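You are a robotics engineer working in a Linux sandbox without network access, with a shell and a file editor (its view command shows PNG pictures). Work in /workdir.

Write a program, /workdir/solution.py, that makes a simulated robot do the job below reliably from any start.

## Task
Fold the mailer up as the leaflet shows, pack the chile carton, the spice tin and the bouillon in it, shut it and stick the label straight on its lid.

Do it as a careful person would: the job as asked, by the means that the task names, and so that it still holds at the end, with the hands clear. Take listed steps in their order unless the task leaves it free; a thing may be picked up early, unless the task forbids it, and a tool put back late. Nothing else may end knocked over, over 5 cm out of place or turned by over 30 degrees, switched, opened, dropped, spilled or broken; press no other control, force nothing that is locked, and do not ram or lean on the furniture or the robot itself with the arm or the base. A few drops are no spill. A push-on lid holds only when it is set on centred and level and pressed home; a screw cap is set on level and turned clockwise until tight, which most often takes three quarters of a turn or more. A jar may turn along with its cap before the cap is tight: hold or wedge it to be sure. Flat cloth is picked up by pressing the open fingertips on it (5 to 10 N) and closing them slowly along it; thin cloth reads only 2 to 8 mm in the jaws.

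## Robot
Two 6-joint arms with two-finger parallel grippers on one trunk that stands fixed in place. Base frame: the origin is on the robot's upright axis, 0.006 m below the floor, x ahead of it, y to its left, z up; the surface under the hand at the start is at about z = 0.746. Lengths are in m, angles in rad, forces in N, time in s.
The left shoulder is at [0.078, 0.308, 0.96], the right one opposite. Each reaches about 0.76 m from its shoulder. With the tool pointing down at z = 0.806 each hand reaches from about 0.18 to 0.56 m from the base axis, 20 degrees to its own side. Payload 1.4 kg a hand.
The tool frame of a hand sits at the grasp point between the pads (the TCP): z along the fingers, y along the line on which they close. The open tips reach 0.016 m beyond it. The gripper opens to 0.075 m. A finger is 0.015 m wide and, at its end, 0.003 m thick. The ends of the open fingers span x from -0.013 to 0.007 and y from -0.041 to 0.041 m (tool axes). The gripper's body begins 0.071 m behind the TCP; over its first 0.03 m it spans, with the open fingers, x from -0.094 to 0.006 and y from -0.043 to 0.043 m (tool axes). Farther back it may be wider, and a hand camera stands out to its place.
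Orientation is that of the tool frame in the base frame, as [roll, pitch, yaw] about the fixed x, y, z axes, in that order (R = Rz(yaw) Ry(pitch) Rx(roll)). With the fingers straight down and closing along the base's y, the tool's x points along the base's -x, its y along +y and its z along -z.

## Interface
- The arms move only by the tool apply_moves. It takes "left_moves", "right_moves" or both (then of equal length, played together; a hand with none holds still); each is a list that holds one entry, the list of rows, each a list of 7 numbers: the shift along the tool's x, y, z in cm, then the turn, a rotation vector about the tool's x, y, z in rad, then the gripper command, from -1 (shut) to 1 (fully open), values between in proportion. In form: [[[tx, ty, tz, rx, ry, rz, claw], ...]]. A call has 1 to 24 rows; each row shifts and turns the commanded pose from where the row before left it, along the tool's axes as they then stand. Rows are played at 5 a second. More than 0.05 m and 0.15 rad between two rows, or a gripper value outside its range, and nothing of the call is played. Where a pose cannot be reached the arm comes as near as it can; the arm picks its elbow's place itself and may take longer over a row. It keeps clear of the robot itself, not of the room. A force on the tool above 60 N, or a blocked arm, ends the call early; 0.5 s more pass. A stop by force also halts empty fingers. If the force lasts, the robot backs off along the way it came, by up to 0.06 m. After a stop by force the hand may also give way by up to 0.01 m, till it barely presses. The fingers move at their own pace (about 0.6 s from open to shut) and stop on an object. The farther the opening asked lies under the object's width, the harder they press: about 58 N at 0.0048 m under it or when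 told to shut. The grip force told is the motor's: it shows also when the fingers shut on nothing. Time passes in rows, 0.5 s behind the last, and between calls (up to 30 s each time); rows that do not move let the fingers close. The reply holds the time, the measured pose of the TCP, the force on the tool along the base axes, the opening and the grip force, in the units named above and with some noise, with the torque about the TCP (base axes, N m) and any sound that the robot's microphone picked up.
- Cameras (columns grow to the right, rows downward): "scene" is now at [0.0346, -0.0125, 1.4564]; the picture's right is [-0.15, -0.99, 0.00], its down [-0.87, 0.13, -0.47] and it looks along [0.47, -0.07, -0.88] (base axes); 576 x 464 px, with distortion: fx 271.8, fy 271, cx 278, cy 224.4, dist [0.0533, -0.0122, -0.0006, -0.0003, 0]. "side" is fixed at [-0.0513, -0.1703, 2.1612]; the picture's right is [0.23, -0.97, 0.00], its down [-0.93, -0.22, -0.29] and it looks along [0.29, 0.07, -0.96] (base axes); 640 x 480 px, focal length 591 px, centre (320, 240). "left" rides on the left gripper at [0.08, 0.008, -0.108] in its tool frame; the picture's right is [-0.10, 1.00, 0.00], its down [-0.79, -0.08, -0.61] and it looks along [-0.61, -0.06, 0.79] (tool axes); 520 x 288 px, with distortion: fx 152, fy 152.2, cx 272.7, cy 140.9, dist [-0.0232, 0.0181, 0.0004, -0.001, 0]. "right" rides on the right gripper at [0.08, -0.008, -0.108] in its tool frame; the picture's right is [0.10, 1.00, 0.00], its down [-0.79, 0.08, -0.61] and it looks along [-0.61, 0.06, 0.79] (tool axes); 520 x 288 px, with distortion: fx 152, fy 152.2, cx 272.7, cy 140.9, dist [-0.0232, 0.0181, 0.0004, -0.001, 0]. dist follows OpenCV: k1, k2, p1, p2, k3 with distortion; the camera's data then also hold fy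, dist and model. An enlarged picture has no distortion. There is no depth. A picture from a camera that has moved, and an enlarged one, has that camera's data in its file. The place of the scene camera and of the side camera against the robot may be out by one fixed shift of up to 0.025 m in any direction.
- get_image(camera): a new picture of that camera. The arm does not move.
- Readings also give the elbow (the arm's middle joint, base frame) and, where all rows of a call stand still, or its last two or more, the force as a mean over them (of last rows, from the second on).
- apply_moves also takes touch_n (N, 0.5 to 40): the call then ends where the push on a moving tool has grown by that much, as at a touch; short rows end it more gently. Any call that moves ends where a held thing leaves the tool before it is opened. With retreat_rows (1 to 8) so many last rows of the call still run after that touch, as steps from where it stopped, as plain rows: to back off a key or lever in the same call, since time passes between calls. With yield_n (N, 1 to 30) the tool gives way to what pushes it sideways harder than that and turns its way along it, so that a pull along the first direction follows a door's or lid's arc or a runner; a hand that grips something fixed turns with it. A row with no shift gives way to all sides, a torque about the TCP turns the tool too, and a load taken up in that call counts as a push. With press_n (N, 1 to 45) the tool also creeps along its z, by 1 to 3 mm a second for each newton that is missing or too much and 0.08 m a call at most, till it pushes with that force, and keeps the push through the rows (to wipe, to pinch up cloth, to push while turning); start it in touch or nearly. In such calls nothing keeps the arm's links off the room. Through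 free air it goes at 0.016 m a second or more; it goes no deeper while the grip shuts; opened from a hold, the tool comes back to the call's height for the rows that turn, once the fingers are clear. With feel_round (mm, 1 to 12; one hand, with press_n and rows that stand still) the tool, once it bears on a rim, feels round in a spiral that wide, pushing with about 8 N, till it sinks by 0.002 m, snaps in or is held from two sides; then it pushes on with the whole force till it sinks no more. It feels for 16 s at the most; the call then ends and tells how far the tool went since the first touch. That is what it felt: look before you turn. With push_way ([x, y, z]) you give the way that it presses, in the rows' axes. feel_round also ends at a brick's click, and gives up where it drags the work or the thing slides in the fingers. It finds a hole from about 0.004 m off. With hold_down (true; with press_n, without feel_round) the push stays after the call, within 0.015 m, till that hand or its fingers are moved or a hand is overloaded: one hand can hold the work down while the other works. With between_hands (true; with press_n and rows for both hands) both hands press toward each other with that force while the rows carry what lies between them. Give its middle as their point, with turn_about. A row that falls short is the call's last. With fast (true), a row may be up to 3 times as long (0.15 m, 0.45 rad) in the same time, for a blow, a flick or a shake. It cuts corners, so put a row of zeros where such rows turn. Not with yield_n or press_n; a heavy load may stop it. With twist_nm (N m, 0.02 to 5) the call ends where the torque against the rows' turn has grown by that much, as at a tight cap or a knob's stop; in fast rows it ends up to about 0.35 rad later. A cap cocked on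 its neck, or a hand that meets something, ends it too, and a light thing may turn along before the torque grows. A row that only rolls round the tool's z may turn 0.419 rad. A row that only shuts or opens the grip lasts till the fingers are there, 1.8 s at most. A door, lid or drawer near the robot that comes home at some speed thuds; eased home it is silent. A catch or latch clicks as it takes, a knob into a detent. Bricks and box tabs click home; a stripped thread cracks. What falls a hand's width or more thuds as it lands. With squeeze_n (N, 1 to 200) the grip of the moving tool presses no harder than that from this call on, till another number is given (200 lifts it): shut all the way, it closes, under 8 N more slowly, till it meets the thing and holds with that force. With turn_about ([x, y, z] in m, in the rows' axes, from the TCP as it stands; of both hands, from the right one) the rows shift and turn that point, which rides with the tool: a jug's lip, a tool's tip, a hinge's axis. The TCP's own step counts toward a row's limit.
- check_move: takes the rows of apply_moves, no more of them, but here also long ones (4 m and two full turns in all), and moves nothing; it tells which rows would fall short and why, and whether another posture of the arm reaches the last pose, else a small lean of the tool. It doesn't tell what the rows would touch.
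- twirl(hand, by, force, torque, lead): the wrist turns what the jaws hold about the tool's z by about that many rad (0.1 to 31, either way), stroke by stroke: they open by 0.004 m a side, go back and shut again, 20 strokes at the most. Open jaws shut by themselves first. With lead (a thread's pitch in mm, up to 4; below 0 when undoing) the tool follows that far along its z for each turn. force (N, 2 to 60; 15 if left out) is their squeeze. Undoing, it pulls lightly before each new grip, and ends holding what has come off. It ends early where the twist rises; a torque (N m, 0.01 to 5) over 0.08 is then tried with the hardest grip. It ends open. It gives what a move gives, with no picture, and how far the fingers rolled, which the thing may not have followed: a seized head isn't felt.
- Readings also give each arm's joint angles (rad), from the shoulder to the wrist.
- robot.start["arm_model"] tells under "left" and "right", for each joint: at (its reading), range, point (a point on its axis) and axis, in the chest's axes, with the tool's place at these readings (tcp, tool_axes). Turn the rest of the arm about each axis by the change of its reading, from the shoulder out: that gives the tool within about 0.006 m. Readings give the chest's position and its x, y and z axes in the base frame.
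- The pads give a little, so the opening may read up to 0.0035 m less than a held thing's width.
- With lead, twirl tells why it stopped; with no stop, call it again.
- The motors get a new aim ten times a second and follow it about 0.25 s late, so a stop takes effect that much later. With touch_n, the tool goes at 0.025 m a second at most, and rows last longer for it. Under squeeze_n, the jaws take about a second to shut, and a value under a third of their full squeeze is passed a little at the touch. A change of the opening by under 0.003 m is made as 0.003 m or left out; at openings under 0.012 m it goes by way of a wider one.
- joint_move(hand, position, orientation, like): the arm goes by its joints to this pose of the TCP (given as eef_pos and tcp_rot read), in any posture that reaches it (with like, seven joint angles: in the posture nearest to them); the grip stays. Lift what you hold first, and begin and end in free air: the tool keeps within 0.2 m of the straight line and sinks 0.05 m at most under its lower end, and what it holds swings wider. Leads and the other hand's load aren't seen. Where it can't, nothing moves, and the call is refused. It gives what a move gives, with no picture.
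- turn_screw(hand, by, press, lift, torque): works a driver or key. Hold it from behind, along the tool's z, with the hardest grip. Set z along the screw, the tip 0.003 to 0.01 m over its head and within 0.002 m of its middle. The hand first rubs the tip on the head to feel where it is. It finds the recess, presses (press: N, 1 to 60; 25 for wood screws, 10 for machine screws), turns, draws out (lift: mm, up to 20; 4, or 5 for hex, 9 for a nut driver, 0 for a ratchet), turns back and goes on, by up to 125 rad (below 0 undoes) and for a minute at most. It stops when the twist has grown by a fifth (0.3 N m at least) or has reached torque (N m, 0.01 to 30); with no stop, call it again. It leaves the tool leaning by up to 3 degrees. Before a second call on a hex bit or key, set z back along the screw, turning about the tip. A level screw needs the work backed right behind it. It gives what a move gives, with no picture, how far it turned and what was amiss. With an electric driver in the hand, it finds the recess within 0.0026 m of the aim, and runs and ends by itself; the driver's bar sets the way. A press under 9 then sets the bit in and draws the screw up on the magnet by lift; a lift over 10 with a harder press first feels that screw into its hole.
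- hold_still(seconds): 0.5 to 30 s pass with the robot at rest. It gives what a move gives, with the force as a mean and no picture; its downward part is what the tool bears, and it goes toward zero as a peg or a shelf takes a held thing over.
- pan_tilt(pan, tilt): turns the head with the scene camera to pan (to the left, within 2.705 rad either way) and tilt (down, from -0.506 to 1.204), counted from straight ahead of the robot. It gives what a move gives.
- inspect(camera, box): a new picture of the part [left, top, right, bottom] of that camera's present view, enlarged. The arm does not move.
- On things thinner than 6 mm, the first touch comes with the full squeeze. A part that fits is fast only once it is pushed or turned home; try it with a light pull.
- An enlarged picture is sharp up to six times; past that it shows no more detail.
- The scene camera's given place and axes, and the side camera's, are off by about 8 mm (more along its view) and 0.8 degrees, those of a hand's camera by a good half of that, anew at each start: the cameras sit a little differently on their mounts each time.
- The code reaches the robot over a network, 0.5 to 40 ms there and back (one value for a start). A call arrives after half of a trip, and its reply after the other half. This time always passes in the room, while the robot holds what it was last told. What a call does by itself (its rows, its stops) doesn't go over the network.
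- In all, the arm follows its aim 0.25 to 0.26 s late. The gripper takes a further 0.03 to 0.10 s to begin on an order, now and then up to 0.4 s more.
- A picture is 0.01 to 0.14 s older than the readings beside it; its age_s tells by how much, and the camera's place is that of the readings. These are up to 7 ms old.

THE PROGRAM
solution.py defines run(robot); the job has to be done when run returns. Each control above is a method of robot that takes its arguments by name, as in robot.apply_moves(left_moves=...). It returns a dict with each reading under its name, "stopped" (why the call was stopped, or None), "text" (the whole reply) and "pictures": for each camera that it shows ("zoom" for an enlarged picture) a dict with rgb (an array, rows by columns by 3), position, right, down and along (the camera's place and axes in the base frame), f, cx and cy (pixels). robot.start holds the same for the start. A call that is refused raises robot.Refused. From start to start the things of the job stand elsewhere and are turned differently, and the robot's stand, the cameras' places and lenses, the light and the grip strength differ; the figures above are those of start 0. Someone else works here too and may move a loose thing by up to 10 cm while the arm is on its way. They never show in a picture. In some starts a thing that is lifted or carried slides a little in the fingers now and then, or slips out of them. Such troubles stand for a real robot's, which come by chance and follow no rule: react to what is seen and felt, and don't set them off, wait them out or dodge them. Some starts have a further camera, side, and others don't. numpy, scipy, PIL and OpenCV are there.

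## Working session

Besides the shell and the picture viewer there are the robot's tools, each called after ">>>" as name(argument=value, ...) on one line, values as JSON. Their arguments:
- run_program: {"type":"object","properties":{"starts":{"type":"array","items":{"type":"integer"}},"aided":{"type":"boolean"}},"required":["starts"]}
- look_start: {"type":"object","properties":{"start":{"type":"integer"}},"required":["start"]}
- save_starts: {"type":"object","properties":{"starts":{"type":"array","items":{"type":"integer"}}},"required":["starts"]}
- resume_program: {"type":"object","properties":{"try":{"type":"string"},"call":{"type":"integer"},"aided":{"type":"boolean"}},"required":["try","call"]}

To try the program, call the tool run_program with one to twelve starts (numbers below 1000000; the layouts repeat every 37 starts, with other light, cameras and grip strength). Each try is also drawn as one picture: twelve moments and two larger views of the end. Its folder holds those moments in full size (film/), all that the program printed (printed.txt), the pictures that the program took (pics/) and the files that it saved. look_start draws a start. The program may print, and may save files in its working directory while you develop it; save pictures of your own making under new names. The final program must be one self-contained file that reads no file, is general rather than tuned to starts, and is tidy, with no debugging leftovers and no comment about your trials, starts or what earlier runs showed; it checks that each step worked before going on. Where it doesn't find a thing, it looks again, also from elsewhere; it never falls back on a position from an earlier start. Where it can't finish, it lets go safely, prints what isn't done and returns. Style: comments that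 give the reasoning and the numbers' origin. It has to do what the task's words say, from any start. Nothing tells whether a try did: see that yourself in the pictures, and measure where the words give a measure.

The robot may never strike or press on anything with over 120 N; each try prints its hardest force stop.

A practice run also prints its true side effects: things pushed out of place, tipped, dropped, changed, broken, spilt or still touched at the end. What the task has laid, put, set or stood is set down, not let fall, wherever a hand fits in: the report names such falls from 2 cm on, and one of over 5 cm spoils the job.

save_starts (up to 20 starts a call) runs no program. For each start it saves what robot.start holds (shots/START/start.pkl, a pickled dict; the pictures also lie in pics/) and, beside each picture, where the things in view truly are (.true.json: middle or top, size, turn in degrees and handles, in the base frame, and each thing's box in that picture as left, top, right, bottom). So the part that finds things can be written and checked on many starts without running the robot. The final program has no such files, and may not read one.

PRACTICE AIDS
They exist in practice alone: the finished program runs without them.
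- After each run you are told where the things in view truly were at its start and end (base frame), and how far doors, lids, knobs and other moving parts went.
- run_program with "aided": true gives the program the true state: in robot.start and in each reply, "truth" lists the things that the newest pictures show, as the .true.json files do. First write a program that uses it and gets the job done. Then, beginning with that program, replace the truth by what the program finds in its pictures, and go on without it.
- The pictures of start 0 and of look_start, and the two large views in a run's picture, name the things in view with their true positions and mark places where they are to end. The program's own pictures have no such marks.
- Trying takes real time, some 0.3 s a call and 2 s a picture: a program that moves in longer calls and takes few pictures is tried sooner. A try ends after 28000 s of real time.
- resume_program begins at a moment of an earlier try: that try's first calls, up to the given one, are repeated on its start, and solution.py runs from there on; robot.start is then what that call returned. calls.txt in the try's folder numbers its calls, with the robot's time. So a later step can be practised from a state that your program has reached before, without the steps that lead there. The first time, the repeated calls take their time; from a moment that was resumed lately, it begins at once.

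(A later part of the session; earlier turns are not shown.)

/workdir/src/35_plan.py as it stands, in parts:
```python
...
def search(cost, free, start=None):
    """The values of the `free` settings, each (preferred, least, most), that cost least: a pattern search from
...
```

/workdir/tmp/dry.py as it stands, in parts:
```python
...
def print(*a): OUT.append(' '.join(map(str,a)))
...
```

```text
truly, at the start (base frame, m): mailer middle [0.257, 0.107, 0.747], turned -87.0 degrees; chile carton middle [0.297, 0.569, 0.754], turned -107.0 degrees; mailer inside top [0.261, 0.107, 0.748], turned -87.0 degrees; spice tin middle [0.222, 0.402, 0.754], turned -85.0 degrees; bouillon middle [0.3, -0.209, 0.753], turned 1.0 degrees; label middle [0.448, -0.101, 0.821], turned -102.0 degrees; mailer left inner wall middle [0.247, 0.311, 0.747], turned to 0.0 degrees (shut 90.0, open 0.0); mailer left wall top middle [0.249, 0.277, 0.747], turned to 0.0 degrees (shut 90.0, open 0.0); mailer left outer wall middle [0.25, 0.242, 0.747], turned to 0.0 degrees (shut 90.0, open 0.0); mailer left back ear middle [0.347, 0.241, 0.747], turned to 0.0 degrees (shut 90.0, open 0.0); mailer left front ear middle [0.154, 0.232, 0.747], turned to -0.0 degrees (shut 90.0, open 0.0); mailer left lid wing middle [0.447, 0.232, 0.747], turned to 0.0 degrees (shut 90.0, open 0.0); mailer right inner wall middle [0.267, -0.097, 0.747], turned to 0.0 degrees (shut 90.0, open 0.0); label feeder middle [0.481, -0.108, 0.783], turned -102.0 degrees; mailer back wall middle [0.355, 0.112, 0.747], turned to -0.0 degrees (shut 90.0, open 0.0); mailer right wall top middle [0.265, -0.063, 0.747], turned to 0.0 degrees (shut 90.0, open 0.0)
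truly, at the end (base frame, m): mailer middle [0.407, 0.202, 0.747], turned -71.0 degrees; chile carton middle [0.301, 0.64, 0.754], turned -155.0 degrees; mailer inside top [0.41, 0.204, 0.749], turned -71.0 degrees; spice tin middle [0.441, 0.619, 0.754], turned 108.0 degrees; bouillon middle [0.3, -0.209, 0.753], turned 1.0 degrees; label middle [0.448, -0.101, 0.821], turned -102.0 degrees; mailer left front ear middle [0.281, 0.297, 0.768], turned to -0.0 degrees (shut 90.0, open 0.0); mailer left wall top middle [0.352, 0.363, 0.747], turned to -0.0 degrees (shut 90.0, open 0.0); mailer left inner wall middle [0.341, 0.396, 0.747], turned to 0.0 degrees (shut 90.0, open 0.0); mailer left outer wall middle [0.363, 0.33, 0.747], turned to 0.0 degrees (shut 90.0, open 0.0); mailer left back ear middle [0.457, 0.356, 0.747], turned to 0.8 degrees (shut 90.0, open 0.0); mailer front wall middle [0.322, 0.174, 0.768], turned to 43.5 degrees (shut 90.0, open 0.0); mailer back wall middle [0.5, 0.234, 0.747], turned to -0.0 degrees (shut 90.0, open 0.0); mailer left lid wing middle [0.555, 0.375, 0.747], turned to 0.2 degrees (shut 90.0, open 0.0); label feeder middle [0.481, -0.108, 0.783], turned -102.0 degrees; mailer right front ear middle [0.364, 0.051, 0.768], turned to -0.3 degrees (shut 90.0, open 0.0)
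truly, parts that move: mailer left inner wall turns from 90 (shut) to 0 (open) degrees: 0 at the start, 0 to 0.9 on the way, 0 at the end; mailer left wall top turns from 90 (shut) to 0 (open) degrees: 0 at the start, -0.1 to 1.2 on the way, -0 at the end; mailer left outer wall turns from 90 (shut) to 0 (open) degrees: 0 at the start, 0 to 2.4 on the way, 0 at the end; mailer left back ear turns from 90 (shut) to 0 (open) degrees: 0 at the start, 0 to 7.6 on the way, 0.8 at the end; mailer left front ear turns from 90 (shut) to 0 (open) degrees: -0 at the start, -0 to -0 on the way, -0 at the end; mailer left lid wing turns from 90 (shut) to 0 (open) degrees: 0 at the start, 0 to 0.2 on the way, 0.2 at the end; mailer right inner wall turns from 90 (shut) to 0 (open) degrees: 0 at the start, 0 to 2 on the way, 0.1 at the end; mailer back wall turns from 90 (shut) to 0 (open) degrees: -0 at the start, -0 to 1 on the way, -0 at the end

start 100: the program ran to its end; ended at 1934 s after 1090 calls; force stops 0; side effects: none; picture: runs/093_start100/film.png
truly, at the start (base frame, m): mailer middle [0.365, -0.021, 0.74], turned -47.0 degrees; chile carton middle [0.57, 0.318, 0.748], turned 170.0 degrees; mailer inside top [0.368, -0.019, 0.742], turned -47.0 degrees; spice tin middle [0.334, 0.288, 0.747], turned 146.0 degrees; bouillon middle [0.266, -0.206, 0.747], turned 60.0 degrees; label middle [0.242, -0.361, 0.814], turned -98.0 degrees; mailer front wall middle [0.294, -0.088, 0.74], turned to 0.0 degrees (shut 90.0, open 0.0); mailer right front ear middle [0.383, -0.182, 0.74], turned to -0.0 degrees (shut 90.0, open 0.0); label feeder middle [0.275, -0.366, 0.776], turned -98.0 degrees; mailer right outer wall middle [0.457, -0.12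, 0.74], turned to 0.0 degrees (shut 90.0, open 0.0); mailer right wall top middle [0.481, -0.146, 0.74], turned to 0.0 degrees (shut 90.0, open 0.0); mailer left front ear middle [0.206, 0.008, 0.74], turned to -0.0 degrees (shut 90.0, open 0.0); mailer right inner wall middle [0.504, -0.171, 0.74], turned to 0.0 degrees (shut 90.0, open 0.0); mailer left outer wall middle [0.273, 0.078, 0.74], turned to 0.0 degrees (shut 90.0, open 0.0); mailer back wall middle [0.437, 0.046, 0.74], turned to -0.0 degrees (shut 90.0, open 0.0); mailer right back ear middle [0.524, -0.051, 0.74], turned to 0.0 degrees (shut 90.0, open 0.0)
truly, at the end (base frame, m): mailer middle [0.397, -0.008, 0.74], turned -86.0 degrees; chile carton middle [0.405, 0.052, 0.751], turned -178.0 degrees; mailer inside top [0.401, -0.008, 0.742], turned -86.0 degrees; spice tin middle [0.405, -0.009, 0.75], turned -177.0 degrees; bouillon middle [0.411, -0.072, 0.75], turned -175.0 degrees; label middle [0.397, -0.029, 0.803], turned -85.0 degrees; label feeder middle [0.297, -0.362, 0.776], turned -113.0 degrees; mailer right wall top middle [0.404, -0.108, 0.804], turned to 81.6 degrees (shut 90.0, open 0.0); mailer right front ear middle [0.367, -0.11, 0.771], turned to 89.6 degrees (shut 90.0, open 0.0); mailer right outer wall middle [0.404, -0.111, 0.772], turned to 89.6 degrees (shut 90.0, open 0.0); mailer right inner wall middle [0.403, -0.104, 0.773], turned to 97.7 degrees (shut 90.0, open 0.0); mailer right lid wing middle [0.403, -0.1, 0.777], turned to 89.1 degrees (shut 90.0, open 0.0); mailer left wall top middle [0.391, 0.092, 0.804], turned to 81.0 degrees (shut 90.0, open 0.0); mailer left front ear middle [0.354, 0.09, 0.771], turned to 89.6 degrees (shut 90.0, open 0.0); mailer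 right back ear middle [0.44, -0.106, 0.77], turned to 89.6 degrees (shut 90.0, open 0.0); mailer left outer wall middle [0.391, 0.095, 0.772], turned to 89.6 degrees (shut 90.0, open 0.0)
truly, parts that move: mailer front wall turns from 90 (shut) to 0 (open) degrees: 0 at the start, 0 to 144.1 on the way, 89.5 at the end; mailer right front ear turns from 90 (shut) to 0 (open) degrees: -0 at the start, -21.6 to 164.4 on the way, 89.6 at the end; mailer right outer wall turns from 90 (shut) to 0 (open) degrees: 0 at the start, -0.1 to 90.7 on the way, 89.6 at the end; mailer right wall top turns from 90 (shut) to 0 (open) degrees: 0 at the start, 0 to 98.8 on the way, 81.6 at the end; mailer left front ear turns from 90 (shut) to 0 (open) degrees: -0 at the start, -21.6 to 168.2 on the way, 89.6 at the end; mailer right inner wall turns from 90 (shut) to 0 (open) degrees: 0 at the start, 0 to 109.3 on the way, 97.7 at the end; mailer left outer wall turns from 90 (shut) to 0 (open) degrees: 0 at the start, -0.3 to 90.4 on the way, 89.6 at the end; mailer back wall turns from 90 (shut) to 0 (open) degrees: -0 at the start, -0 to 142.6 on the way, 90.9 at the end

start 51: the program ran to its end; ended at 1656 s after 841 calls; force stops 0; side effects: none; picture: runs/093_start51/film.png
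truly, at the start (base frame, m): mailer middle [0.27, -0.07, 0.746], turned -66.0 degrees; chile carton middle [0.349, 0.179, 0.753], turned -92.0 degrees; mailer inside top [0.274, -0.069, 0.747], turned -66.0 degrees; spice tin middle [0.288, 0.306, 0.753], turned -123.0 degrees; bouillon middle [0.218, -0.36, 0.752], turned 101.0 degrees; label middle [0.276, -0.51, 0.819], turned -77.0 degrees; mailer right wall top middle [0.339, -0.226, 0.746], turned to 0.0 degrees (shut 90.0, open 0.0); mailer right inner wall middle [0.353, -0.257, 0.746], turned to 0.0 degrees (shut 90.0, open 0.0); mailer right outer wall middle [0.325, -0.194, 0.746], turned to 0.0 degrees (shut 90.0, open 0.0); mailer left outer wall middle [0.215, 0.053, 0.746], turned to 0.0 degrees (shut 90.0, open 0.0); mailer left back ear middle [0.306, 0.088, 0.746], turned to 0.0 degrees (shut 90.0, open 0.0); mailer right front ear middle [0.235, -0.228, 0.746], turned to -0.0 degrees (shut 90.0, open 0.0); mailer left wall top middle [0.201, 0.085, 0.746], turned to 0.0 degrees (shut 90.0, open 0.0); mailer back wall middle [0.36, -0.03, 0.746], turned to -0.0 degrees (shut 90.0, open 0.0); mailer left inner wall middle [0.187, 0.116, 0.746], turned to 0.0 degrees (shut 90.0, open 0.0); mailer right back ear middle [0.411, -0.15, 0.746], turned to 0.0 degrees (shut 90.0, open 0.0)
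truly, at the end (base frame, m): mailer middle [0.35, -0.002, 0.746], turned -77.0 degrees; chile carton middle [0.354, 0.057, 0.756], turned 12.0 degrees; mailer inside top [0.354, -0.001, 0.747], turned -77.0 degrees; spice tin middle [0.354, 0.0, 0.756], turned -168.0 degrees; bouillon middle [0.368, -0.061, 0.755], turned -167.0 degrees; label middle [0.357, -0.023, 0.808], turned -77.0 degrees; label feeder middle [0.308, -0.502, 0.782], turned -77.0 degrees; mailer left wall top middle [0.328, 0.096, 0.809], turned to 81.5 degrees (shut 90.0, open 0.0); mailer right wall top middle [0.372, -0.1, 0.809], turned to 84.8 degrees (shut 90.0, open 0.0); mailer right front ear middle [0.336, -0.108, 0.776], turned to 89.6 degrees (shut 90.0, open 0.0); mailer left outer wall middle [0.327, 0.099, 0.777], turned to 89.6 degrees (shut 90.0, open 0.0); mailer right outer wall middle [0.373, -0.103, 0.777], turned to 89.6 degrees (shut 90.0, open 0.0); mailer left back ear middle [0.363, 0.103, 0.775], turned to 89.6 degrees (shut 90.0, open 0.0); mailer left inner wall middle [0.329, 0.092, 0.779], turned to 97.8 degrees (shut 90.0, open 0.0); mailer right inner wall middle [0.371, -0.096, 0.778], turned to 94.5 degrees (shut 90.0, open 0.0); mailer right lid wing middle [0.37, -0.092, 0.783], turned to 89.7 degrees (shut 90.0, open 0.0)
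truly, parts that move: mailer right wall top turns from 90 (shut) to 0 (open) degrees: 0 at the start, 0 to 97.7 on the way, 84.8 at the end; mailer right inner wall turns from 90 (shut) to 0 (open) degrees: 0 at the start, 0 to 110.2 on the way, 94.5 at the end; mailer right outer wall turns from 90 (shut) to 0 (open) degrees: 0 at the start, -0.1 to 90.4 on the way, 89.6 at the end; mailer left outer wall turns from 90 (shut) to 0 (open) degrees: 0 at the start, 0 to 90.4 on the way, 89.6 at the end; mailer left back ear turns from 90 (shut) to 0 (open) degrees: 0 at the start, -21.1 to 155.5 on the way, 89.6 at the end; mailer right front ear turns from 90 (shut) to 0 (open) degrees: -0 at the start, -24.6 to 156.7 on the way, 89.6 at the end; mailer left wall top turns from 90 (shut) to 0 (open) degrees: 0 at the start, 0 to 99.1 on the way, 81.5 at the end; mailer back wall turns from 90 (shut) to 0 (open) degrees: -0 at the start, -0 to 145.3 on the way, 91.2 at the end

start 52: the program ran to its end; ended at 1628 s after 789 calls; force stops 0; side effects: none; picture: runs/093_start52/film.png
truly, at the start (base frame, m): mailer middle [0.47, -0.027, 0.74], turned -25.0 degrees; chile carton middle [0.476, 0.396, 0.747], turned -113.0 degrees; mailer inside top [0.472, -0.024, 0.741], turned -25.0 degrees; spice tin middle [0.34, 0.439, 0.747], turned 120.0 degrees; bouillon middle [0.352, -0.271, 0.746], turned -3.0 degrees; label middle [0.455, -0.409, 0.813], turned -74.0 degrees; mailer front wall middle [0.428, -0.116, 0.74], turned to 0.0 degrees (shut 90.0, open 0.0); mailer left front ear middle [0.311, -0.059, 0.74], turned to -0.0 degrees (shut 90.0, open 0.0); mailer left inner wall middle [0.285, 0.06, 0.74], turned to 0.0 degrees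 (shut 90.0, open 0.0); mailer right front ear middle [0.546, -0.17, 0.74], turned to -0.0 degrees (shut 90.0, open 0.0); mailer left outer wall middle [0.348, 0.03, 0.74], turned to 0.0 degrees (shut 90.0, open 0.0); mailer left wall top middle [0.316, 0.045, 0.74], turned to 0.0 degrees (shut 90.0, open 0.0); mailer left back ear middle [0.394, 0.116, 0.74], turned to 0.0 degrees (shut 90.0, open 0.0); label feeder middle [0.487, -0.4, 0.776], turned -74.0 degrees; mailer right outer wall middle [0.592, -0.085, 0.74], turned to 0.0 degrees (shut 90.0, open 0.0); mailer right wall top middle [0.623, -0.1, 0.74], turned to 0.0 degrees (shut 90.0, open 0.0)
truly, at the end (base frame, m): mailer middle [0.403, -0.007, 0.74], turned -89.0 degrees; chile carton middle [0.411, 0.048, 0.75], turned -179.0 degrees; mailer inside top [0.407, -0.007, 0.741], turned -89.0 degrees; spice tin middle [0.408, -0.009, 0.75], turned -1.0 degrees; bouillon middle [0.406, -0.07, 0.749], turned 2.0 degrees; label middle [0.409, -0.03, 0.802], turned -89.0 degrees; label feeder middle [0.487, -0.4, 0.776], turned -74.0 degrees; mailer left wall top middle [0.401, 0.093, 0.803], turned to 81.6 degrees (shut 90.0, open 0.0); mailer left front ear middle [0.364, 0.092, 0.77], turned to 89.6 degrees (shut 90.0, open 0.0); mailer right wall top middle [0.405, -0.107, 0.803], turned to 79.6 degrees (shut 90.0, open 0.0); mailer left outer wall middle [0.401, 0.096, 0.771], turned to 89.6 degrees (shut 90.0, open 0.0); mailer right front ear middle [0.368, -0.108, 0.77], turned to 89.6 degrees (shut 90.0, open 0.0); mailer left inner wall middle [0.401, 0.089, 0.773], turned to 97.7 degrees (shut 90.0, open 0.0); mailer left lid wing middle [0.401, 0.085, 0.777], turned to 89.2 degrees (shut 90.0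, open 0.0); mailer right outer wall middle [0.405, -0.111, 0.771], turned to 89.7 degrees (shut 90.0, open 0.0); mailer left back ear middle [0.437, 0.094, 0.769], turned to 89.6 degrees (shut 90.0, open 0.0)
truly, parts that move: mailer front wall turns from 90 (shut) to 0 (open) degrees: 0 at the start, 0 to 145.5 on the way, 89.4 at the end; mailer left front ear turns from 90 (shut) to 0 (open) degrees: -0 at the start, -25.3 to 164.9 on the way, 89.6 at the end; mailer left inner wall turns from 90 (shut) to 0 (open) degrees: 0 at the start, 0 to 107.4 on the way, 97.7 at the end; mailer right front ear turns from 90 (shut) to 0 (open) degrees: -0 at the start, -25.3 to 161.7 on the way, 89.6 at the end; mailer left outer wall turns from 90 (shut) to 0 (open) degrees: 0 at the start, -0.2 to 90.4 on the way, 89.6 at the end; mailer left wall top turns from 90 (shut) to 0 (open) degrees: 0 at the start, 0 to 98.3 on the way, 81.6 at the end; mailer left back ear turns from 90 (shut) to 0 (open) degrees: 0 at the start, -23.9 to 159 on the way, 89.6 at the end; mailer right outer wall turns from 90 (shut) to 0 (open) degrees: 0 at the start, -0.1 to 90.5 on the way, 89.7 at the end

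start 53: the program ran to its end; ended at 1417 s after 707 calls; force stops 0; side effects: none; picture: runs/093_start53/film.png
truly, at the start (base frame, m): mailer middle [0.371, 0.105, 0.735], turned -95.0 degrees; chile carton middle [0.435, 0.419, 0.743], turned -131.0 degrees; mailer inside top [0.375, 0.104, 0.737], turned -95.0 degrees; spice tin middle [0.624, 0.307, 0.742], turned 166.0 degrees; bouillon middle [0.426, -0.318, 0.742], turned 159.0 degrees; label middle [0.573, -0.254, 0.809], turned -108.0 degrees; mailer right inner wall middle [0.354, -0.099, 0.735], turned to 0.0 degrees (shut 90.0, open 0.0); mailer right wall top middle [0.356, -0.065, 0.735], turned to 0.0 degrees (shut 90.0, open 0.0); mailer left outer wall middle [0.382, 0.239, 0.735], turned to 0.0 degrees (shut 90.0, open 0.0); mailer left front ear middle [0.285, 0.242, 0.735], turned to -0.0 degrees (shut 90.0, open 0.0); mailer right outer wall middle [0.359, -0.03, 0.735], turned to 0.0 degrees (shut 90.0, open 0.0); mailer left wall top middle [0.385, 0.274, 0.735], turned to 0.0 degrees (shut 90.0, open 0.0); mailer right front ear middle [0.263, -0.016, 0.735], turned to -0.0 degrees (shut 90.0, open 0.0); mailer front wall middle [0.273, 0.113, 0.735], turned to 0.0 degrees (shut 90.0, open 0.0); mailer left inner wall middle [0.388, 0.308, 0.735], turned to 0.0 degrees (shut 90.0, open 0.0); mailer left back ear middle [0.478, 0.226, 0.735], turned to 0.0 degrees (shut 90.0, open 0.0)
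truly, at the end (base frame, m): mailer middle [0.407, 0.032, 0.735], turned -83.0 degrees; chile carton middle [0.405, 0.091, 0.746], turned -174.0 degrees; mailer inside top [0.411, 0.033, 0.737], turned -83.0 degrees; spice tin middle [0.418, 0.034, 0.745], turned -176.0 degrees; bouillon middle [0.42, -0.025, 0.745], turned -173.0 degrees; label middle [0.411, 0.013, 0.798], turned -84.0 degrees; mailer left wall top middle [0.395, 0.131, 0.799], turned to 82.2 degrees (shut 90.0, open 0.0); mailer left front ear middle [0.358, 0.127, 0.766], turned to 89.6 degrees (shut 90.0, open 0.0); mailer left outer wall middle [0.395, 0.135, 0.767], turned to 89.6 degrees (shut 90.0, open 0.0); mailer left inner wall middle [0.395, 0.128, 0.768], turned to 97.0 degrees (shut 90.0, open 0.0); mailer left lid wing middle [0.396, 0.122, 0.772], turned to 92.5 degrees (shut 90.0, open 0.0); mailer left back ear middle [0.431, 0.136, 0.765], turned to 89.6 degrees (shut 90.0, open 0.0); mailer right wall top middle [0.42, -0.067, 0.799], turned to 81.3 degrees (shut 90.0, open 0.0); mailer right front ear middle [0.383, -0.072, 0.766], turned to 89.6 degrees (shut 90.0, open 0.0); mailer right outer wall middle [0.42, -0.071, 0.767], turned to 89.6 degrees (shut 90.0, open 0.0); label feeder middle [0.605, -0.264, 0.771], turned -108.0 degrees
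truly, parts that move: mailer right inner wall turns from 90 (shut) to 0 (open) degrees: 0 at the start, 0 to 109.1 on the way, 98 at the end; mailer right wall top turns from 90 (shut) to 0 (open) degrees: 0 at the start, 0 to 98.2 on the way, 81.3 at the end; mailer left outer wall turns from 90 (shut) to 0 (open) degrees: 0 at the start, -0.2 to 90.4 on the way, 89.6 at the end; mailer left front ear turns from 90 (shut) to 0 (open) degrees: -0 at the start, -27.9 to 166.3 on the way, 89.6 at the end; mailer right outer wall turns from 90 (shut) to 0 (open) degrees: 0 at the start, -0.1 to 90.5 on the way, 89.6 at the end; mailer left wall top turns from 90 (shut) to 0 (open) degrees: 0 at the start, 0 to 99.2 on the way, 82.2 at the end; mailer right front ear turns from 90 (shut) to 0 (open) degrees: -0 at the start, -27.9 to 160.8 on the way, 89.6 at the end; mailer front wall turns from 90 (shut) to 0 (open) degrees: 0 at the start, 0 to 147 on the way, 89.3 at the end

start 55: the program ran to its end; ended at 1192 s after 695 calls; force stops 0; side effects: kit chiles broken; picture: runs/093_start55/film.png
truly, at the start (base frame, m): mailer middle [0.347, -0.021, 0.737], turned -84.0 degrees; chile carton middle [0.549, 0.388, 0.745], turned -94.0 degrees; mailer inside top [0.351, -0.021, 0.739], turned -84.0 degrees; spice tin middle [0.448, 0.274, 0.744], turned -118.0 degrees; bouillon middle [0.464, -0.363, 0.744], turned 106.0 degrees; label middle [0.553, -0.284, 0.811], turned -57.0 degrees; mailer left outer wall middle [0.332, 0.113, 0.737], turned to 0.0 degrees (shut 90.0, open 0.0); mailer left wall top middle [0.329, 0.148, 0.737], turned to 0.0 degrees (shut 90.0, open 0.0); mailer left front ear middle [0.237, 0.097, 0.737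], turned to -0.0 degrees (shut 90.0, open 0.0); mailer left inner wall middle [0.325, 0.182, 0.737], turned to 0.0 degrees (shut 90.0, open 0.0); mailer left back ear middle [0.429, 0.118, 0.737], turned to 0.0 degrees (shut 90.0, open 0.0); mailer right front ear middle [0.265, -0.161, 0.737], turned to -0.0 degrees (shut 90.0, open 0.0); mailer right outer wall middle [0.362, -0.156, 0.737], turned to 0.0 degrees (shut 90.0, open 0.0); mailer right wall top middle [0.366, -0.19, 0.737], turned to 0.0 degrees (shut 90.0, open 0.0); mailer front wall middle [0.25, -0.032, 0.737], turned to 0.0 degrees (shut 90.0, open 0.0); mailer right inner wall middle [0.37, -0.224, 0.737], turned to 0.0 degrees (shut 90.0, open 0.0)
truly, at the end (base frame, m): mailer middle [0.387, -0.011, 0.737], turned -88.0 degrees; chile carton middle [0.46, 0.581, 0.745], turned 5.0 degrees; mailer inside top [0.391, -0.011, 0.739], turned -88.0 degrees; spice tin middle [0.555, 0.322, 0.744], turned -170.0 degrees; bouillon middle [0.464, -0.363, 0.744], turned 106.0 degrees; label middle [0.553, -0.284, 0.811], turned -57.0 degrees; mailer right lid wing middle [0.463, -0.124, 0.867], turned to -0.3 degrees (shut 90.0, open 0.0); mailer right wall top middle [0.391, -0.111, 0.801], turned to 80.1 degrees (shut 90.0, open 0.0); mailer right front ear middle [0.353, -0.112, 0.768], turned to 89.6 degrees (shut 90.0, open 0.0); mailer right outer wall middle [0.391, -0.115, 0.769], turned to 89.6 degrees (shut 90.0, open 0.0); mailer left lid wing middle [0.432, 0.087, 0.868], turned to 80.1 degrees (shut 90.0, open 0.0); mailer right inner wall middle [0.39, -0.107, 0.771], turned to 99.1 degrees (shut 90.0, open 0.0); mailer left wall top middle [0.384, 0.089, 0.801], turned to 80.3 degrees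 (shut 90.0, open 0.0); mailer right back ear middle [0.428, -0.11, 0.768], turned to 89.6 degrees (shut 90.0, open 0.0); mailer left front ear middle [0.346, 0.088, 0.768], turned to 89.6 degrees (shut 90.0, open 0.0); mailer left outer wall middle [0.383, 0.092, 0.769], turned to 89.6 degrees (shut 90.0, open 0.0)
truly, parts that move: mailer left outer wall turns from 90 (shut) to 0 (open) degrees: 0 at the start, -0.1 to 90.5 on the way, 89.6 at the end; mailer left wall top turns from 90 (shut) to 0 (open) degrees: 0 at the start, 0 to 98.1 on the way, 80.3 at the end; mailer left front ear turns from 90 (shut) to 0 (open) degrees: -0 at the start, -27.4 to 164.2 on the way, 89.6 at the end; mailer left inner wall turns from 90 (shut) to 0 (open) degrees: 0 at the start, 0 to 108.5 on the way, 98.9 at the end; mailer left back ear turns from 90 (shut) to 0 (open) degrees: 0 at the start, -25.5 to 156 on the way, 89.9 at the end; mailer right front ear turns from 90 (shut) to 0 (open) degrees: -0 at the start, -27.4 to 159.3 on the way, 89.6 at the end; mailer right outer wall turns from 90 (shut) to 0 (open) degrees: 0 at the start, -0.2 to 90.5 on the way, 89.6 at the end; mailer right wall top turns from 90 (shut) to 0 (open) degrees: 0 at the start, 0 to 98.1 on the way, 80.1 at the end

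start 56: the program ran to its end; ended at 1454 s after 733 calls; force stops 0; side effects: none; picture: runs/093_start56/film.png
truly, at the start (base frame, m): mailer middle [0.323, 0.05, 0.733], turned -109.0 degrees; chile carton middle [0.702, 0.245, 0.741], turned 44.0 degrees; mailer inside top [0.327, 0.049, 0.735], turned -109.0 degrees; spice tin middle [0.459, 0.337, 0.74], turned -64.0 degrees; bouillon middle [0.259, -0.247, 0.74], turned 8.0 degrees; label middle [0.449, -0.305, 0.807], turned -80.0 degrees; mailer right outer wall middle [0.278, -0.077, 0.733], turned to 0.0 degrees (shut 90.0, open 0.0); mailer right wall top middle [0.266, -0.11, 0.733], turned to 0.0 degrees (shut 90.0, open 0.0); mailer right inner wall middle [0.255, -0.143, 0.733], turned to 0.0 degrees (shut 90.0, open 0.0); mailer right front ear middle [0.188, -0.04, 0.733], turned to -0.0 degrees (shut 90.0, open 0.0); mailer right back ear middle [0.371, -0.105, 0.733], turned to 0.0 degrees (shut 90.0, open 0.0); mailer front wall middle [0.231, 0.083, 0.733], turned to 0.0 degrees (shut 90.0, open 0.0); mailer back wall middle [0.416, 0.017, 0.733], turned to -0.0 degrees (shut 90.0, open 0.0); mailer right lid wing middle [0.469, -0.124, 0.733], turned to 0.0 degrees (shut 90.0, open 0.0); mailer lid middle [0.506, -0.015, 0.733], turned to -0.0 degrees (shut 90.0, open 0.0); mailer left outer wall middle [0.368, 0.177, 0.733], turned to 0.0 degrees (shut 90.0, open 0.0)
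truly, at the end (base frame, m): mailer middle [0.389, 0.005, 0.733], turned -89.0 degrees; chile carton middle [0.394, 0.066, 0.744], turned -2.0 degrees; mailer inside top [0.393, 0.005, 0.735], turned -89.0 degrees; spice tin middle [0.398, 0.007, 0.743], turned -1.0 degrees; bouillon middle [0.394, -0.052, 0.743], turned 2.0 degrees; label middle [0.391, -0.017, 0.796], turned -89.0 degrees; label feeder middle [0.481, -0.299, 0.769], turned -80.0 degrees; mailer right wall top middle [0.391, -0.095, 0.797], turned to 80.1 degrees (shut 90.0, open 0.0); mailer right front ear middle [0.354, -0.096, 0.764], turned to 89.6 degrees (shut 90.0, open 0.0); mailer left wall top middle [0.387, 0.105, 0.797], turned to 80.3 degrees (shut 90.0, open 0.0); mailer right outer wall middle [0.391, -0.098, 0.765], turned to 89.6 degrees (shut 90.0, open 0.0); mailer right inner wall middle [0.391, -0.091, 0.767], turned to 99.1 degrees (shut 90.0, open 0.0); mailer right lid wing middle [0.39, -0.087, 0.77], turned to 89.5 degrees (shut 90.0, open 0.0); mailer left front ear middle [0.35, 0.104, 0.764], turned to 89.6 degrees (shut 90.0, open 0.0); mailer left outer wall middle [0.386, 0.109, 0.765], turned to 89.6 degrees (shut 90.0, open 0.0); mailer right back ear middle [0.427, -0.094, 0.763], turned to 89.6 degrees (shut 90.0, open 0.0)
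truly, parts that move: mailer right outer wall turns from 90 (shut) to 0 (open) degrees: 0 at the start, -0.1 to 90.4 on the way, 89.6 at the end; mailer right wall top turns from 90 (shut) to 0 (open) degrees: 0 at the start, 0 to 97.5 on the way, 80.1 at the end; mailer right inner wall turns from 90 (shut) to 0 (open) degrees: 0 at the start, 0 to 109.1 on the way, 99.1 at the end; mailer right front ear turns from 90 (shut) to 0 (open) degrees: -0 at the start, -27.2 to 158.3 on the way, 89.6 at the end; mailer right back ear turns from 90 (shut) to 0 (open) degrees: 0 at the start, -14.9 to 141.1 on the way, 89.6 at the end; mailer front wall turns from 90 (shut) to 0 (open) degrees: 0 at the start, 0 to 146.2 on the way, 89.2 at the end; mailer back wall turns from 90 (shut) to 0 (open) degrees: -0 at the start, -0 to 143.1 on the way, 91.2 at the end; mailer right lid wing turns from 90 (shut) to 0 (open) degrees: 0 at the start, 0 to 151.3 on the way, 89.5 at the end

start 57: the program ran to its end; ended at 939 s after 574 calls; force stops 0; side effects: none; picture: runs/093_start57/film.png
truly, at the start (base frame, m): mailer middle [0.354, 0.152, 0.74], turned -115.0 degrees; chile carton middle [0.584, 0.41, 0.748], turned 165.0 degrees; mailer inside top [0.357, 0.151, 0.742], turned -115.0 degrees; spice tin middle [0.33, 0.445, 0.747], turned 135.0 degrees; bouillon middle [0.504, -0.155, 0.747], turned 3.0 degrees; label middle [0.516, -0.3, 0.814], turned -114.0 degrees; mailer left front ear middle [0.32, 0.311, 0.74], turned to -0.0 degrees (shut 90.0, open 0.0); mailer front wall middle [0.265, 0.193, 0.74], turned to 0.0 degrees (shut 90.0, open 0.0); mailer left outer wall middle [0.41, 0.275, 0.74], turned to 0.0 degrees (shut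 90.0, open 0.0); mailer left wall top middle [0.425, 0.307, 0.74], turned to 0.0 degrees (shut 90.0, open 0.0); mailer left inner wall middle [0.439, 0.338, 0.74], turned to 0.0 degrees (shut 90.0, open 0.0); label feeder middle [0.546, -0.314, 0.776], turned -114.0 degrees; mailer left back ear middle [0.496, 0.23, 0.74], turned to 0.0 degrees (shut 90.0, open 0.0); mailer back wall middle [0.443, 0.111, 0.74], turned to -0.0 degrees (shut 90.0, open 0.0); mailer right front ear middle [0.211, 0.075, 0.74], turned to -0.0 degrees (shut 90.0, open 0.0); mailer right outer wall middle [0.297, 0.03, 0.74], turned to 0.0 degrees (shut 90.0, open 0.0)
truly, at the end (base frame, m): mailer middle [0.383, 0.042, 0.74], turned -91.0 degrees; chile carton middle [0.39, 0.097, 0.751], turned 178.0 degrees; mailer inside top [0.387, 0.042, 0.742], turned -91.0 degrees; spice tin middle [0.349, 0.225, 0.776], turned -116.0 degrees; bouillon middle [0.497, -0.157, 0.747], turned 3.0 degrees; label middle [0.516, -0.3, 0.814], turned -114.0 degrees; mailer left lid wing middle [0.451, 0.156, 0.87], turned to 7.5 degrees (shut 90.0, open 0.0); mailer left wall top middle [0.385, 0.142, 0.804], turned to 80.2 degrees (shut 90.0, open 0.0); mailer left front ear middle [0.348, 0.143, 0.771], turned to 89.6 degrees (shut 90.0, open 0.0); mailer left outer wall middle [0.385, 0.146, 0.772], turned to 89.6 degrees (shut 90.0, open 0.0); mailer left inner wall middle [0.385, 0.139, 0.773], turned to 99.0 degrees (shut 90.0, open 0.0); mailer left back ear middle [0.422, 0.142, 0.771], turned to 89.6 degrees (shut 90.0, open 0.0); label feeder middle [0.546, -0.314, 0.776], turned -114.0 degrees; mailer tuck flap middle [0.453, 0.041, 0.961], turned to 0.3 degrees (shut 90.0, open 0.0);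 mailer lid middle [0.451, 0.041, 0.868], turned to -0.3 degrees (shut 90.0, open 0.0); mailer right lid wing middle [0.448, -0.075, 0.87], turned to 0.6 degrees (shut 90.0, open 0.0)
truly, parts that move: mailer left front ear turns from 90 (shut) to 0 (open) degrees: -0 at the start, -22.3 to 164.1 on the way, 89.6 at the end; mailer front wall turns from 90 (shut) to 0 (open) degrees: 0 at the start, 0 to 144.4 on the way, 89.1 at the end; mailer left outer wall turns from 90 (shut) to 0 (open) degrees: 0 at the start, -0.2 to 90.4 on the way, 89.6 at the end; mailer left wall top turns from 90 (shut) to 0 (open) degrees: 0 at the start, 0 to 98.6 on the way, 80.2 at the end; mailer left inner wall turns from 90 (shut) to 0 (open) degrees: 0 at the start, 0 to 110 on the way, 99 at the end; mailer left back ear turns from 90 (shut) to 0 (open) degrees: 0 at the start, -13.6 to 152.2 on the way, 89.6 at the end; mailer back wall turns from 90 (shut) to 0 (open) degrees: -0 at the start, -0 to 142.5 on the way, 89.3 at the end; mailer right front ear turns from 90 (shut) to 0 (open) degrees: -0 at the start, -22.3 to 159.3 on the way, 89.6 at the end

start 58: the program ran to its end; ended at 1459 s after 724 calls; force stops 0; side effects: none; picture: runs/093_start58/film.png
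truly, at the start (base frame, m): mailer middle [0.472, -0.179, 0.751], turned -35.0 degrees; chile carton middle [0.587, 0.249, 0.758], turned 72.0 degrees; mailer inside top [0.475, -0.176, 0.752], turned -35.0 degrees; spice tin middle [0.358, 0.077, 0.758], turned -148.0 degrees; bouillon middle [0.275, -0.533, 0.757], turned 30.0 degrees; label middle [0.367, -0.599, 0.824], turned -93.0 degrees; mailer left inner wall middle [0.305, -0.062, 0.751], turned to 0.0 degrees (shut 90.0, open 0.0); mailer left wall top middle [0.333, -0.082, 0.751], turned to 0.0 degrees (shut 90.0, open 0.0); mailer left outer wall middle [0.362, -0.101, 0.751], turned to 0.0 degrees (shut 90.0, open 0.0); mailer left back ear middle [0.421, -0.025, 0.751], turned to 0.0 degrees (shut 90.0, open 0.0); mailer left front ear middle [0.31, -0.184, 0.751], turned to -0.0 degrees (shut 90.0, open 0.0); label feeder middle [0.4, -0.601, 0.787], turned -93.0 degrees; mailer left lid wing middle [0.49, 0.048, 0.751], turned to 0.0 degrees (shut 90.0, open 0.0); mailer back wall middle [0.528, -0.098, 0.751], turned to -0.0 degrees (shut 90.0, open 0.0); mailer front wall middle [0.416, -0.259, 0.751], turned to 0.0 degrees (shut 90.0, open 0.0); mailer lid middle [0.584, -0.019, 0.751], turned to 0.0 degrees (shut 90.0, open 0.0)
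truly, at the end (base frame, m): mailer middle [0.39, -0.008, 0.751], turned -88.0 degrees; chile carton middle [0.403, 0.055, 0.761], turned -1.0 degrees; mailer inside top [0.394, -0.008, 0.752], turned -88.0 degrees; spice tin middle [0.4, -0.004, 0.761], turned -179.0 degrees; bouillon middle [0.416, -0.071, 0.76], turned -2.0 degrees; label middle [0.367, -0.599, 0.824], turned -93.0 degrees; mailer left wall top middle [0.387, 0.092, 0.814], turned to 81.8 degrees (shut 90.0, open 0.0); label feeder middle [0.4, -0.601, 0.787], turned -93.0 degrees; mailer right wall top middle [0.392, -0.108, 0.815], turned to 80.1 degrees (shut 90.0, open 0.0); mailer left front ear middle [0.35, 0.091, 0.781], turned to 89.6 degrees (shut 90.0, open 0.0); mailer left outer wall middle [0.387, 0.096, 0.783], turned to 89.6 degrees (shut 90.0, open 0.0); mailer left lid wing middle [0.384, 0.082, 0.802], turned to 95.2 degrees (shut 90.0, open 0.0); mailer right front ear middle [0.356, -0.109, 0.781], turned to 89.6 degrees (shut 90.0, open 0.0); mailer left inner wall middle [0.387, 0.089, 0.784], turned to 97.5 degrees (shut 90.0, open 0.0); mailer right lid wing middle [0.389, -0.1, 0.802], turned to 88.8 degrees (shut 90.0, open 0.0); mailer right outer wall middle [0.392, -0.111, 0.783], turned to 89.6 degrees (shut 90.0, open 0.0)
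truly, parts that move: mailer left inner wall turns from 90 (shut) to 0 (open) degrees: 0 at the start, 0 to 109.2 on the way, 97.5 at the end; mailer left wall top turns from 90 (shut) to 0 (open) degrees: 0 at the start, 0 to 98.3 on the way, 81.8 at the end; mailer left outer wall turns from 90 (shut) to 0 (open) degrees: 0 at the start, -0.5 to 90.4 on the way, 89.6 at the end; mailer left back ear turns from 90 (shut) to 0 (open) degrees: 0 at the start, -12.7 to 154.8 on the way, 89.6 at the end; mailer left front ear turns from 90 (shut) to 0 (open) degrees: -0 at the start, -25 to 158.7 on the way, 89.6 at the end; mailer left lid wing turns from 90 (shut) to 0 (open) degrees: 0 at the start, 0 to 154.2 on the way, 95.2 at the end; mailer back wall turns from 90 (shut) to 0 (open) degrees: -0 at the start, -0 to 142 on the way, 91.2 at the end; mailer front wall turns from 90 (shut) to 0 (open) degrees: 0 at the start, 0 to 145.4 on the way, 89.9 at the end
```

```bash
cd /workdir; for s in 55 57 58 70; do echo "== $s"; grep -h "^>>\|^FAIL" runs/093_start$s/log.txt | cut -c1-130 | uniq -c; done; grep -n -i "crack" runs/093_start55/log.txt | cut -c1-150; sed -n '/== sides/,$p' runs/093_start55/log.txt | grep -v "travel |\s*$\|look 0.9\|insist [lr]" | sed 's/ f[-0-9]*,[-0-9,]*//g;s/MAI[-0-9,\/]* //' | cut -c1-125 | head -50
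```

```text
== 55
      1 >> While trying to move the spice tin out of the way: stopped in row 5 (left hand): the held thing left the tool; the commanded po
      1 >> While trying to fold the front wall: the finger has slipped off.
      7 >> While trying to pack the chile carton: the fingers have missed the chile carton.
      1 FAIL Trouble('could not pack the chile carton') phases:2977 packing:1861 insist:1452
== 57
      1 >> While trying to pack the spice tin: stopped in row 24 (left hand): the held thing left the tool; the commanded pose is now the 
      1 FAIL Trouble('could not pack the spice tin') phases:2977 packing:1861 insist:1452
== 58
      1 >> While trying to fold the front wall: the finger has slipped off.
      1 FAIL Trouble('could not shut the lid') phases:2977 shutting:2621 keep_shut:2607 insist:1452
== 70
      5 >> While trying to bring the mailer within reach: a finger has slipped off the edge.
      3 >> While trying to bring the mailer within reach: no two opposite edges are within reach.
      1 >> While trying to fold the front wall: could not bring the mailer within reach.
      8 >> While trying to bring the mailer within reach: no two opposite edges are within reach.
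      1 >> While trying to fold the front wall: could not bring the mailer within reach.
      8 >> While trying to bring the mailer within reach: no two opposite edges are within reach.
      1 >> While trying to fold the front wall: could not bring the mailer within reach.
      8 >> While trying to bring the mailer within reach: no two opposite edges are within reach.
      1 >> While trying to fold the front wall: could not bring the mailer within reach.
      8 >> While trying to bring the mailer within reach: no two opposite edges are within reach.
      1 >> While trying to fold the front wall: could not bring the mailer within reach.
      1 FAIL Trouble('could not fold the front wall') phases:2977 front_wall:2423 fold_in_turn:2077 insist:1452
298:!! 525 picked_up heard: crack stopped in row 2 (left hand): the held thing left the tool; the commanded pose is now the measured one
== sides call 506 t958 cpu161
507 recheck bouillon None True 0.98 err -1,-1,0/0
508 recheck chile carton None None 0.00
509 recheck chile carton right None 0.98
510 recheck chile carton left True 0.97 err 2,4,0/-0
511 recheck label feeder None True 0.99 err 1,1,0/0
512 recheck spice tin None True 0.88 err -2,-1,0/1
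513 recheck chile carton None None 0.00
514 recheck chile carton right None 0.97
515 recheck chile carton left True 0.97 err 2,4,0/0
517 recheck chile carton left True 0.98 err 1,4,0/-0
518 picked_up l-598,94,25 e4,-2,-1 |
521 picked_up l-598,94,5 e-1,0,1 |
522 picked_up l-598,94,5 e0,0,0 |
523 picked_up l-598,94,5 e0,0,0 |
524 picked_up l-598,94,5 e0,0,0 w51.2/7 | CAR459,587,745/6/0
!! 525 picked_up heard: crack stopped in row 2 (left hand): the held thing left the tool; the commanded pose is now the measu
527 picked_up l-599,94,4 e-1,0,0 |
>> While trying to pack the chile carton: the fingers have missed the chile carton.
535 recheck chile carton None None 0.00
536 recheck chile carton right None 0.98
537 recheck chile carton left True 0.93 err 1,4,0/-0
539 recheck chile carton left True 0.94 err 1,3,0/0
540 picked_up l-599,93,25 e0,-2,-2 |
543 picked_up l-599,93,5 e-1,1,2 |
544 picked_up l-599,93,5 e0,0,0 |
545 picked_up l-599,93,5 e-1,0,1 |
546 picked_up l-599,93,5 e0,0,-1 |
547 picked_up l-599,93,5 e5,-1,0 |
548 picked_up l-599,93,5 e3,2,1 | CAR459,586,745/6/0
549 picked_up l-599,93,5 e2,2,1 | CAR459,584,745/6/0
550 picked_up l-599,93,5 e2,2,1 |
551 picked_up l-599,93,5 e2,2,1 |
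552 picked_up l-599,93,5 e2,2,1 |
553 picked_up l-599,93,5 e2,2,1 |
>> While trying to pack the chile carton: the fingers have missed the chile carton.
561 recheck chile carton None None 0.00
562 recheck chile carton right None 0.98
563 recheck chile carton left True 0.93 err 2,3,0/-1
565 recheck chile carton left True 0.94 err 2,4,0/-0
566 picked_up l-596,93,25 e1,-2,-2 |
570 picked_up l-596,93,5 e0,0,0 |
571 picked_up l-596,93,5 e0,0,0 |
572 picked_up l-596,93,5 e0,0,0 |
573 picked_up l-596,93,5 e0,0,0 |
574 picked_up l-596,93,5 e0,0,0 |
575 picked_up l-596,93,5 e0,0,0 |
576 picked_up l-596,93,5 e0,0,0 |
577 picked_up l-596,93,5 e0,0,0 |
578 picked_up l-596,93,5 e0,0,0 |
```

```bash
cd /workdir && python3 - <<'E'
import glob,re
for d in sorted(glob.glob('runs/093_start*')):
    out=[];cur=None
    for l in open(d+'/log.txt'):
        m=re.match(r'\d+ picked_up [lr]-?\d+,-?\d+,(\d+) ',l)
        if m and int(m[1])>=20 and ' w' not in l: cur=[];out.append(cur)
        elif m and cur is not None:
            w=re.search(r' w([\d./]+)',l); cur.append(w[1] if w else '.')
        elif 'held thing' in l and l.startswith('!!') and cur is not None and re.search('put_in|set_aside|picked',l): cur.append('DROP')
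    print(d[14:],' | '.join(' '.join(c).replace('. ','.') for c in out if not any(x.startswith(('47.','48.')) and int(x.split('/')[1])>8 for x in c) or 'DROP' in c)[:330])
E
grep -B8 -A2 -i "crack" runs/089_start68/log.txt | sed 's/ f[-0-9]*,[-0-9,]*//g;s/MAI[-0-9,\/]* //' | cut -c1-125
```

```text
100 ...50.8/5 50.8/5 50.8/5 | ...51.5/2 ..50.5/6 50.5/6 50.5/7 | ...46.2/3 ..45.9/4 45.9/4 45.9/4
44 ...51.6/2 ..51.3/4 51.3/4 51.3/4 | .48.0/7 48.0/7 | ...51.3/3 ..51.3/4 51.3/4 51.3/4 | .57.3/2 51.9/2 ...45.3/5 45.3/5 45.3/5
49 ...51.7/10 51.7/6 51.7/6 | ...51.7/10 51.7/6 51.7/6 | ......46.0/4 46.0/3 46.0/4
51 ...50.8/5 50.8/5 50.8/4 | ...51.3/2 ..DROP 50.8/4 50.8/4 50.8/4 |  | ..51.4/3 51.3/2 ..45.1/5 45.1/6 45.1/5
52 ...51.6/8 51.6/6 51.8/6 | ...45.6/6 45.8/5 45.8/5
53 ...51.6/3 51.6/3 51.6/3 | ...45.6/4 45.6/3 45.6/3
55 ...51.7/4 51.7/4 51.7/4 | .47.9/7 DROP |  |  | ...51.2/7 DROP . | ........... | ........... | ........... | ........... | ........... | ...........
56 ...54.7/2 ..51.8/7 51.8/6 51.8/6 | ...45.4/8 45.7/6 45.7/6 DROP |  | ...47.9/2 ..DROP DROP 44.3/50 44.3/50 44.3/51
57 ...50.8/6 50.8/6 50.8/6 | .47.9/11 47.9/12 DROP | 
58 ...51.5/4 51.5/4 51.5/3 | .47.7/8 47.7/8 | ...51.5/3 51.5/3 51.5/3 | ..52.4/3 52.4/2 .51.7/3 51.7/3 .50.9/2 50.9/2 .50.2/3 50.2/2 .49.7/2 .49.7/2 45.5/2
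68 ...50.8/4 50.8/4 50.8/5 | ............45.9/6 45.9/5 45.5/3 | ...45.2/4 45.2/4 45.2/4
70 ...51.0/8 51.0/8 51.0/8 | .47.9/7 47.9/7
484 put_in l0,-4,98 e7,5,6 |
485 insist l0,-4,128 e6,5,6 |
490 recheck spice tin None True 0.99 err -1,0,-1/0
491 recheck bouillon None True 0.95 err 2,1,1/0
easiest r pack_pick 26,6,0 plate:22
495 recheck bouillon right True 0.97 err 6,1,1/-0
496 picked_up r420,-166,25 e-2,-1,0 |
498 picked_up r420,-166,5 e-1,-2,0 |
!! 499 picked_up heard: crack
499 picked_up r420,-166,5 e-1,-2,-1 w40.6/19 | BOU227,-369,744/-80/0
500 picked_up r420,-166,5 e-1,-2,0 w38.3/6 |
```

```bash
cd /workdir && sed -n '/held thing/,$p' runs/093_start57/log.txt | grep -v "travel |\s*$\|look 0.9\|insist [lr]" | sed 's/ f[-0-9]*,[-0-9,]*//g' | cut -c1-135 | tail -34; grep -n "def find(" -A32 src/47_job.py | cut -d- -f2- | cut -c1-170;  grep -n "def fit_pack" -A22 src/40_eyes.py | cut -d- -f2- | cut -c1-170; grep -n "def find_pack\|def seek_pack\|def spot" -A26 src/40_eyes.py | cut -d- -f2- | cut -c1-170
```

```text
493 recheck spice tin left False 0.55
496 recheck spice tin None None 0.13
498 recheck spice tin right False 0.64
501 recheck spice tin None False 0.45
503 recheck spice tin left False 0.61
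506 recheck spice tin None False 0.45
508 recheck spice tin right None 0.00
511 recheck spice tin None False 0.45
513 recheck spice tin left True 0.81 err 24,9,-29/23
514 recheck spice tin None False 0.28
517 recheck spice tin None False 0.45
519 recheck spice tin right None 0.00
521 recheck spice tin None False 0.73
523 recheck spice tin left False 0.64
525 recheck spice tin right False 0.05
528 recheck spice tin None None 0.81
530 recheck spice tin left True 0.76 err -7,13,-13/-76
531 recheck spice tin None None 0.91
533 shove l-201,-25,79 e-1,0,0 | TIN349,225,776/-116/90
540 recheck spice tin None False 0.14
541 recheck spice tin right True 0.80 err -52,-14,-13/-21
543 shove l-212,-9,79 e-2,2,-2 |
548 recheck spice tin None False 0.29
549 recheck spice tin right True 0.83 err -47,-11,-13/-17
551 shove l-209,-6,79 e0,2,-1 |
556 recheck spice tin None False 0.38
557 recheck spice tin right True 0.82 err -47,-10,-13/-17
559 shove l-208,-6,79 e0,1,1 |
564 recheck spice tin None False 0.39
565 recheck spice tin right True 0.81 err -47,-11,-13/-17
567 shove l-208,-6,79 e0,2,-2 |
572 recheck spice tin None False 0.39
573 recheck spice tin right True 0.82 err -47,-11,-13/-17
FAIL Trouble('could not pack the spice tin') phases:2977 packing:1861 insist:1452
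58:    def find(self, name):
        """Find a pack or the feeder, wherever it is."""
        if name in self.room.things and any(self.recheck(name, camera) for camera in (None, self.right, self.left)):
            return
        for order in ((0, 1, 2), (0, 2, 1)):        # a pack that has slipped from the fingers may stand on edge
            for camera in self.lookouts():
                view, table = self.eyes.view(camera, wanted=[name]), self.room.table
                score, thing = seek_pack(view, table, name, np.take(PACKS[name], order)) if name in PACKS else seek_feeder(view, table)
                if score > 0.25 and self.recheck(name, camera, thing) and (camera is None or self.recheck(name) is not False):
                    return
        raise Trouble(f"the {name} is not to be seen")

    def find_leaflet(self):
        """It only has to be kept clear of: if it does not show, it is not where the hands work."""
        sightings = []
        for camera in (None, self.right):
            view = self.eyes.view(camera, wanted=["leaflet"])
            view.open *= 1 - cv2.dilate(view.paint(self.mailer.looks(view.pose[:3, 3])), np.ones((9, 9)))
            sightings.append(seek_leaflet(view, self.room.table))
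        score, leaflet = max(sightings, key=lambda sighting: sighting[0])
        if score > 0.33:
            self.room.things["leaflet"] = leaflet

    def look(self, expected={}):
        """Measure the mailer's place and creases. `expected` are the angles of those that were just worked.
        From above alone, heights are uncertain: so parked hands also look, from the sides."""
        mailer = self.mailer
        mailer.angles |= expected
        standing = {flap.name for flap in raised_flaps(mailer)} | set(expected)
        creases = [name for name in PANELS if name in standing - self.covered and "wall top" not in name]
        unsure = [name for name in creases if name in expected or expected and "wing" in name]      # a touch will turn a wing
        cameras = [None] + [arm for arm in (self.left, self.right) if creases and self.parked(arm)]
        before, fits = {name: self.seen_angles[name] for name in creases}, []
94:def fit_pack(view, name, pack, free=(0, 1, 5)):
    near = view.paint([(pack.corners(0.025), 1)])
    return fit_shape(view, near * filled(view.coloured(name), int(0.012 / view.pixel_size(pack.pose)) | 1), pack.pose, CUBE * pack.half, free)


def fit_feeder(view, feeder, new):
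    """Only the label's part that lies on the feeder's dark top is used."""
    top = carry(feeder.pose @ LABEL_ON_FEEDER, grid_mm((-50, 50), (-12, 72)))
    view.open = view.open * view.paint([(top, 1)])
    light = soft(view.rgb.min(-1))
    dark, pale = np.percentile(light[view.open > 0.5], (20, 80)) if view.open.max() > 0.5 else (0, 1)
    target = filled(np.clip(3 * (light - dark) / (pale - dark + 1e-3) - 1, 0, 1), int(0.008 / view.pixel_size(feeder.pose)) | 1)
    match, label = fit_shape(view, target, feeder.pose @ LABEL_ON_FEEDER, LABEL_CORNERS)
    rims = np.array([grid_mm((-43,), (0, 20, 40)), grid_mm((43,), (0, 20, 40)), grid_mm((-20, 0, 20), (60,))])
    framed = not new or view.sample(view.project(carry(label, rims)), target).mean(1).max() < 0.4      # unlike a corner of the table
    return match * (framed and pale > 1.6 * dark), label @ inverse(LABEL_ON_FEEDER)


def fit_mailer(views, mailer, creases, unsure):
    """Fit the mailer's place and some creases to pictures. `unsure` creases are first tried over their whole range.
    Gives the likeness in the first picture, and a new Mailer."""
    def changed(changes):
        angles = dict(mailer.angles)
59:def seek_pack(view, table, name, size):
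    half, colour = np.divide(size, 2), filled(view.coloured(name), 5)
    top = grid_mm((-750, -250, 250, 750), (-600, 0, 600), (1000,)) * half
    beside = np.vstack([grid_mm((-1, 1), (0,)), grid_mm((-0.6, 0.6), (-1, 1))]) / MM * (half + 0.02)
    marks = [(top, allowing(view, colour)), (beside, allowing(view, 1 - colour))]
    score, pose = best_place(view, marks, table + half[2], ANYWHERE[0], (*ANYWHERE[1][:2], np.pi / 2), (0.015, 0.015, 30 * DEG))
    return score, Block(pose, size)


def seek_mailer(view, mailer, region):
    dots = np.vstack([carry(mailer.folded()[name], dots) for name, dots in PANEL_DOTS.items()])
    marks = [(dots, allowing(view, view.coloured("mailer")))]
    return best_place(view, marks, mailer.pose[2, 3], *region, (0.025, 0.025, 10 * DEG))


def fit_shape(view, target, pose, corners, free=(0, 1, 5)):
    """Fit a convex shape's pose to a picture of it; `free` tells which of small_pose's numbers may change.
    Gives the likeness and the pose."""
    def posed(changes):
        return pose @ small_pose(np.eye(6)[:, free] @ changes)

    def draw(view, changes, level):
        return view.paint([(carry(posed(changes), corners), 1)], level)

    pixel = view.pixel_size(pose)
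    steps, spreads = np.repeat([[pixel, pixel / np.abs(corners).max()], [0.02, 0.3]], 3, axis=1)[:, free]
    levels = np.clip(np.array([6, 6, 3, 1.5, 0.7]) * MM / pixel, 1, 24).astype(int)
```

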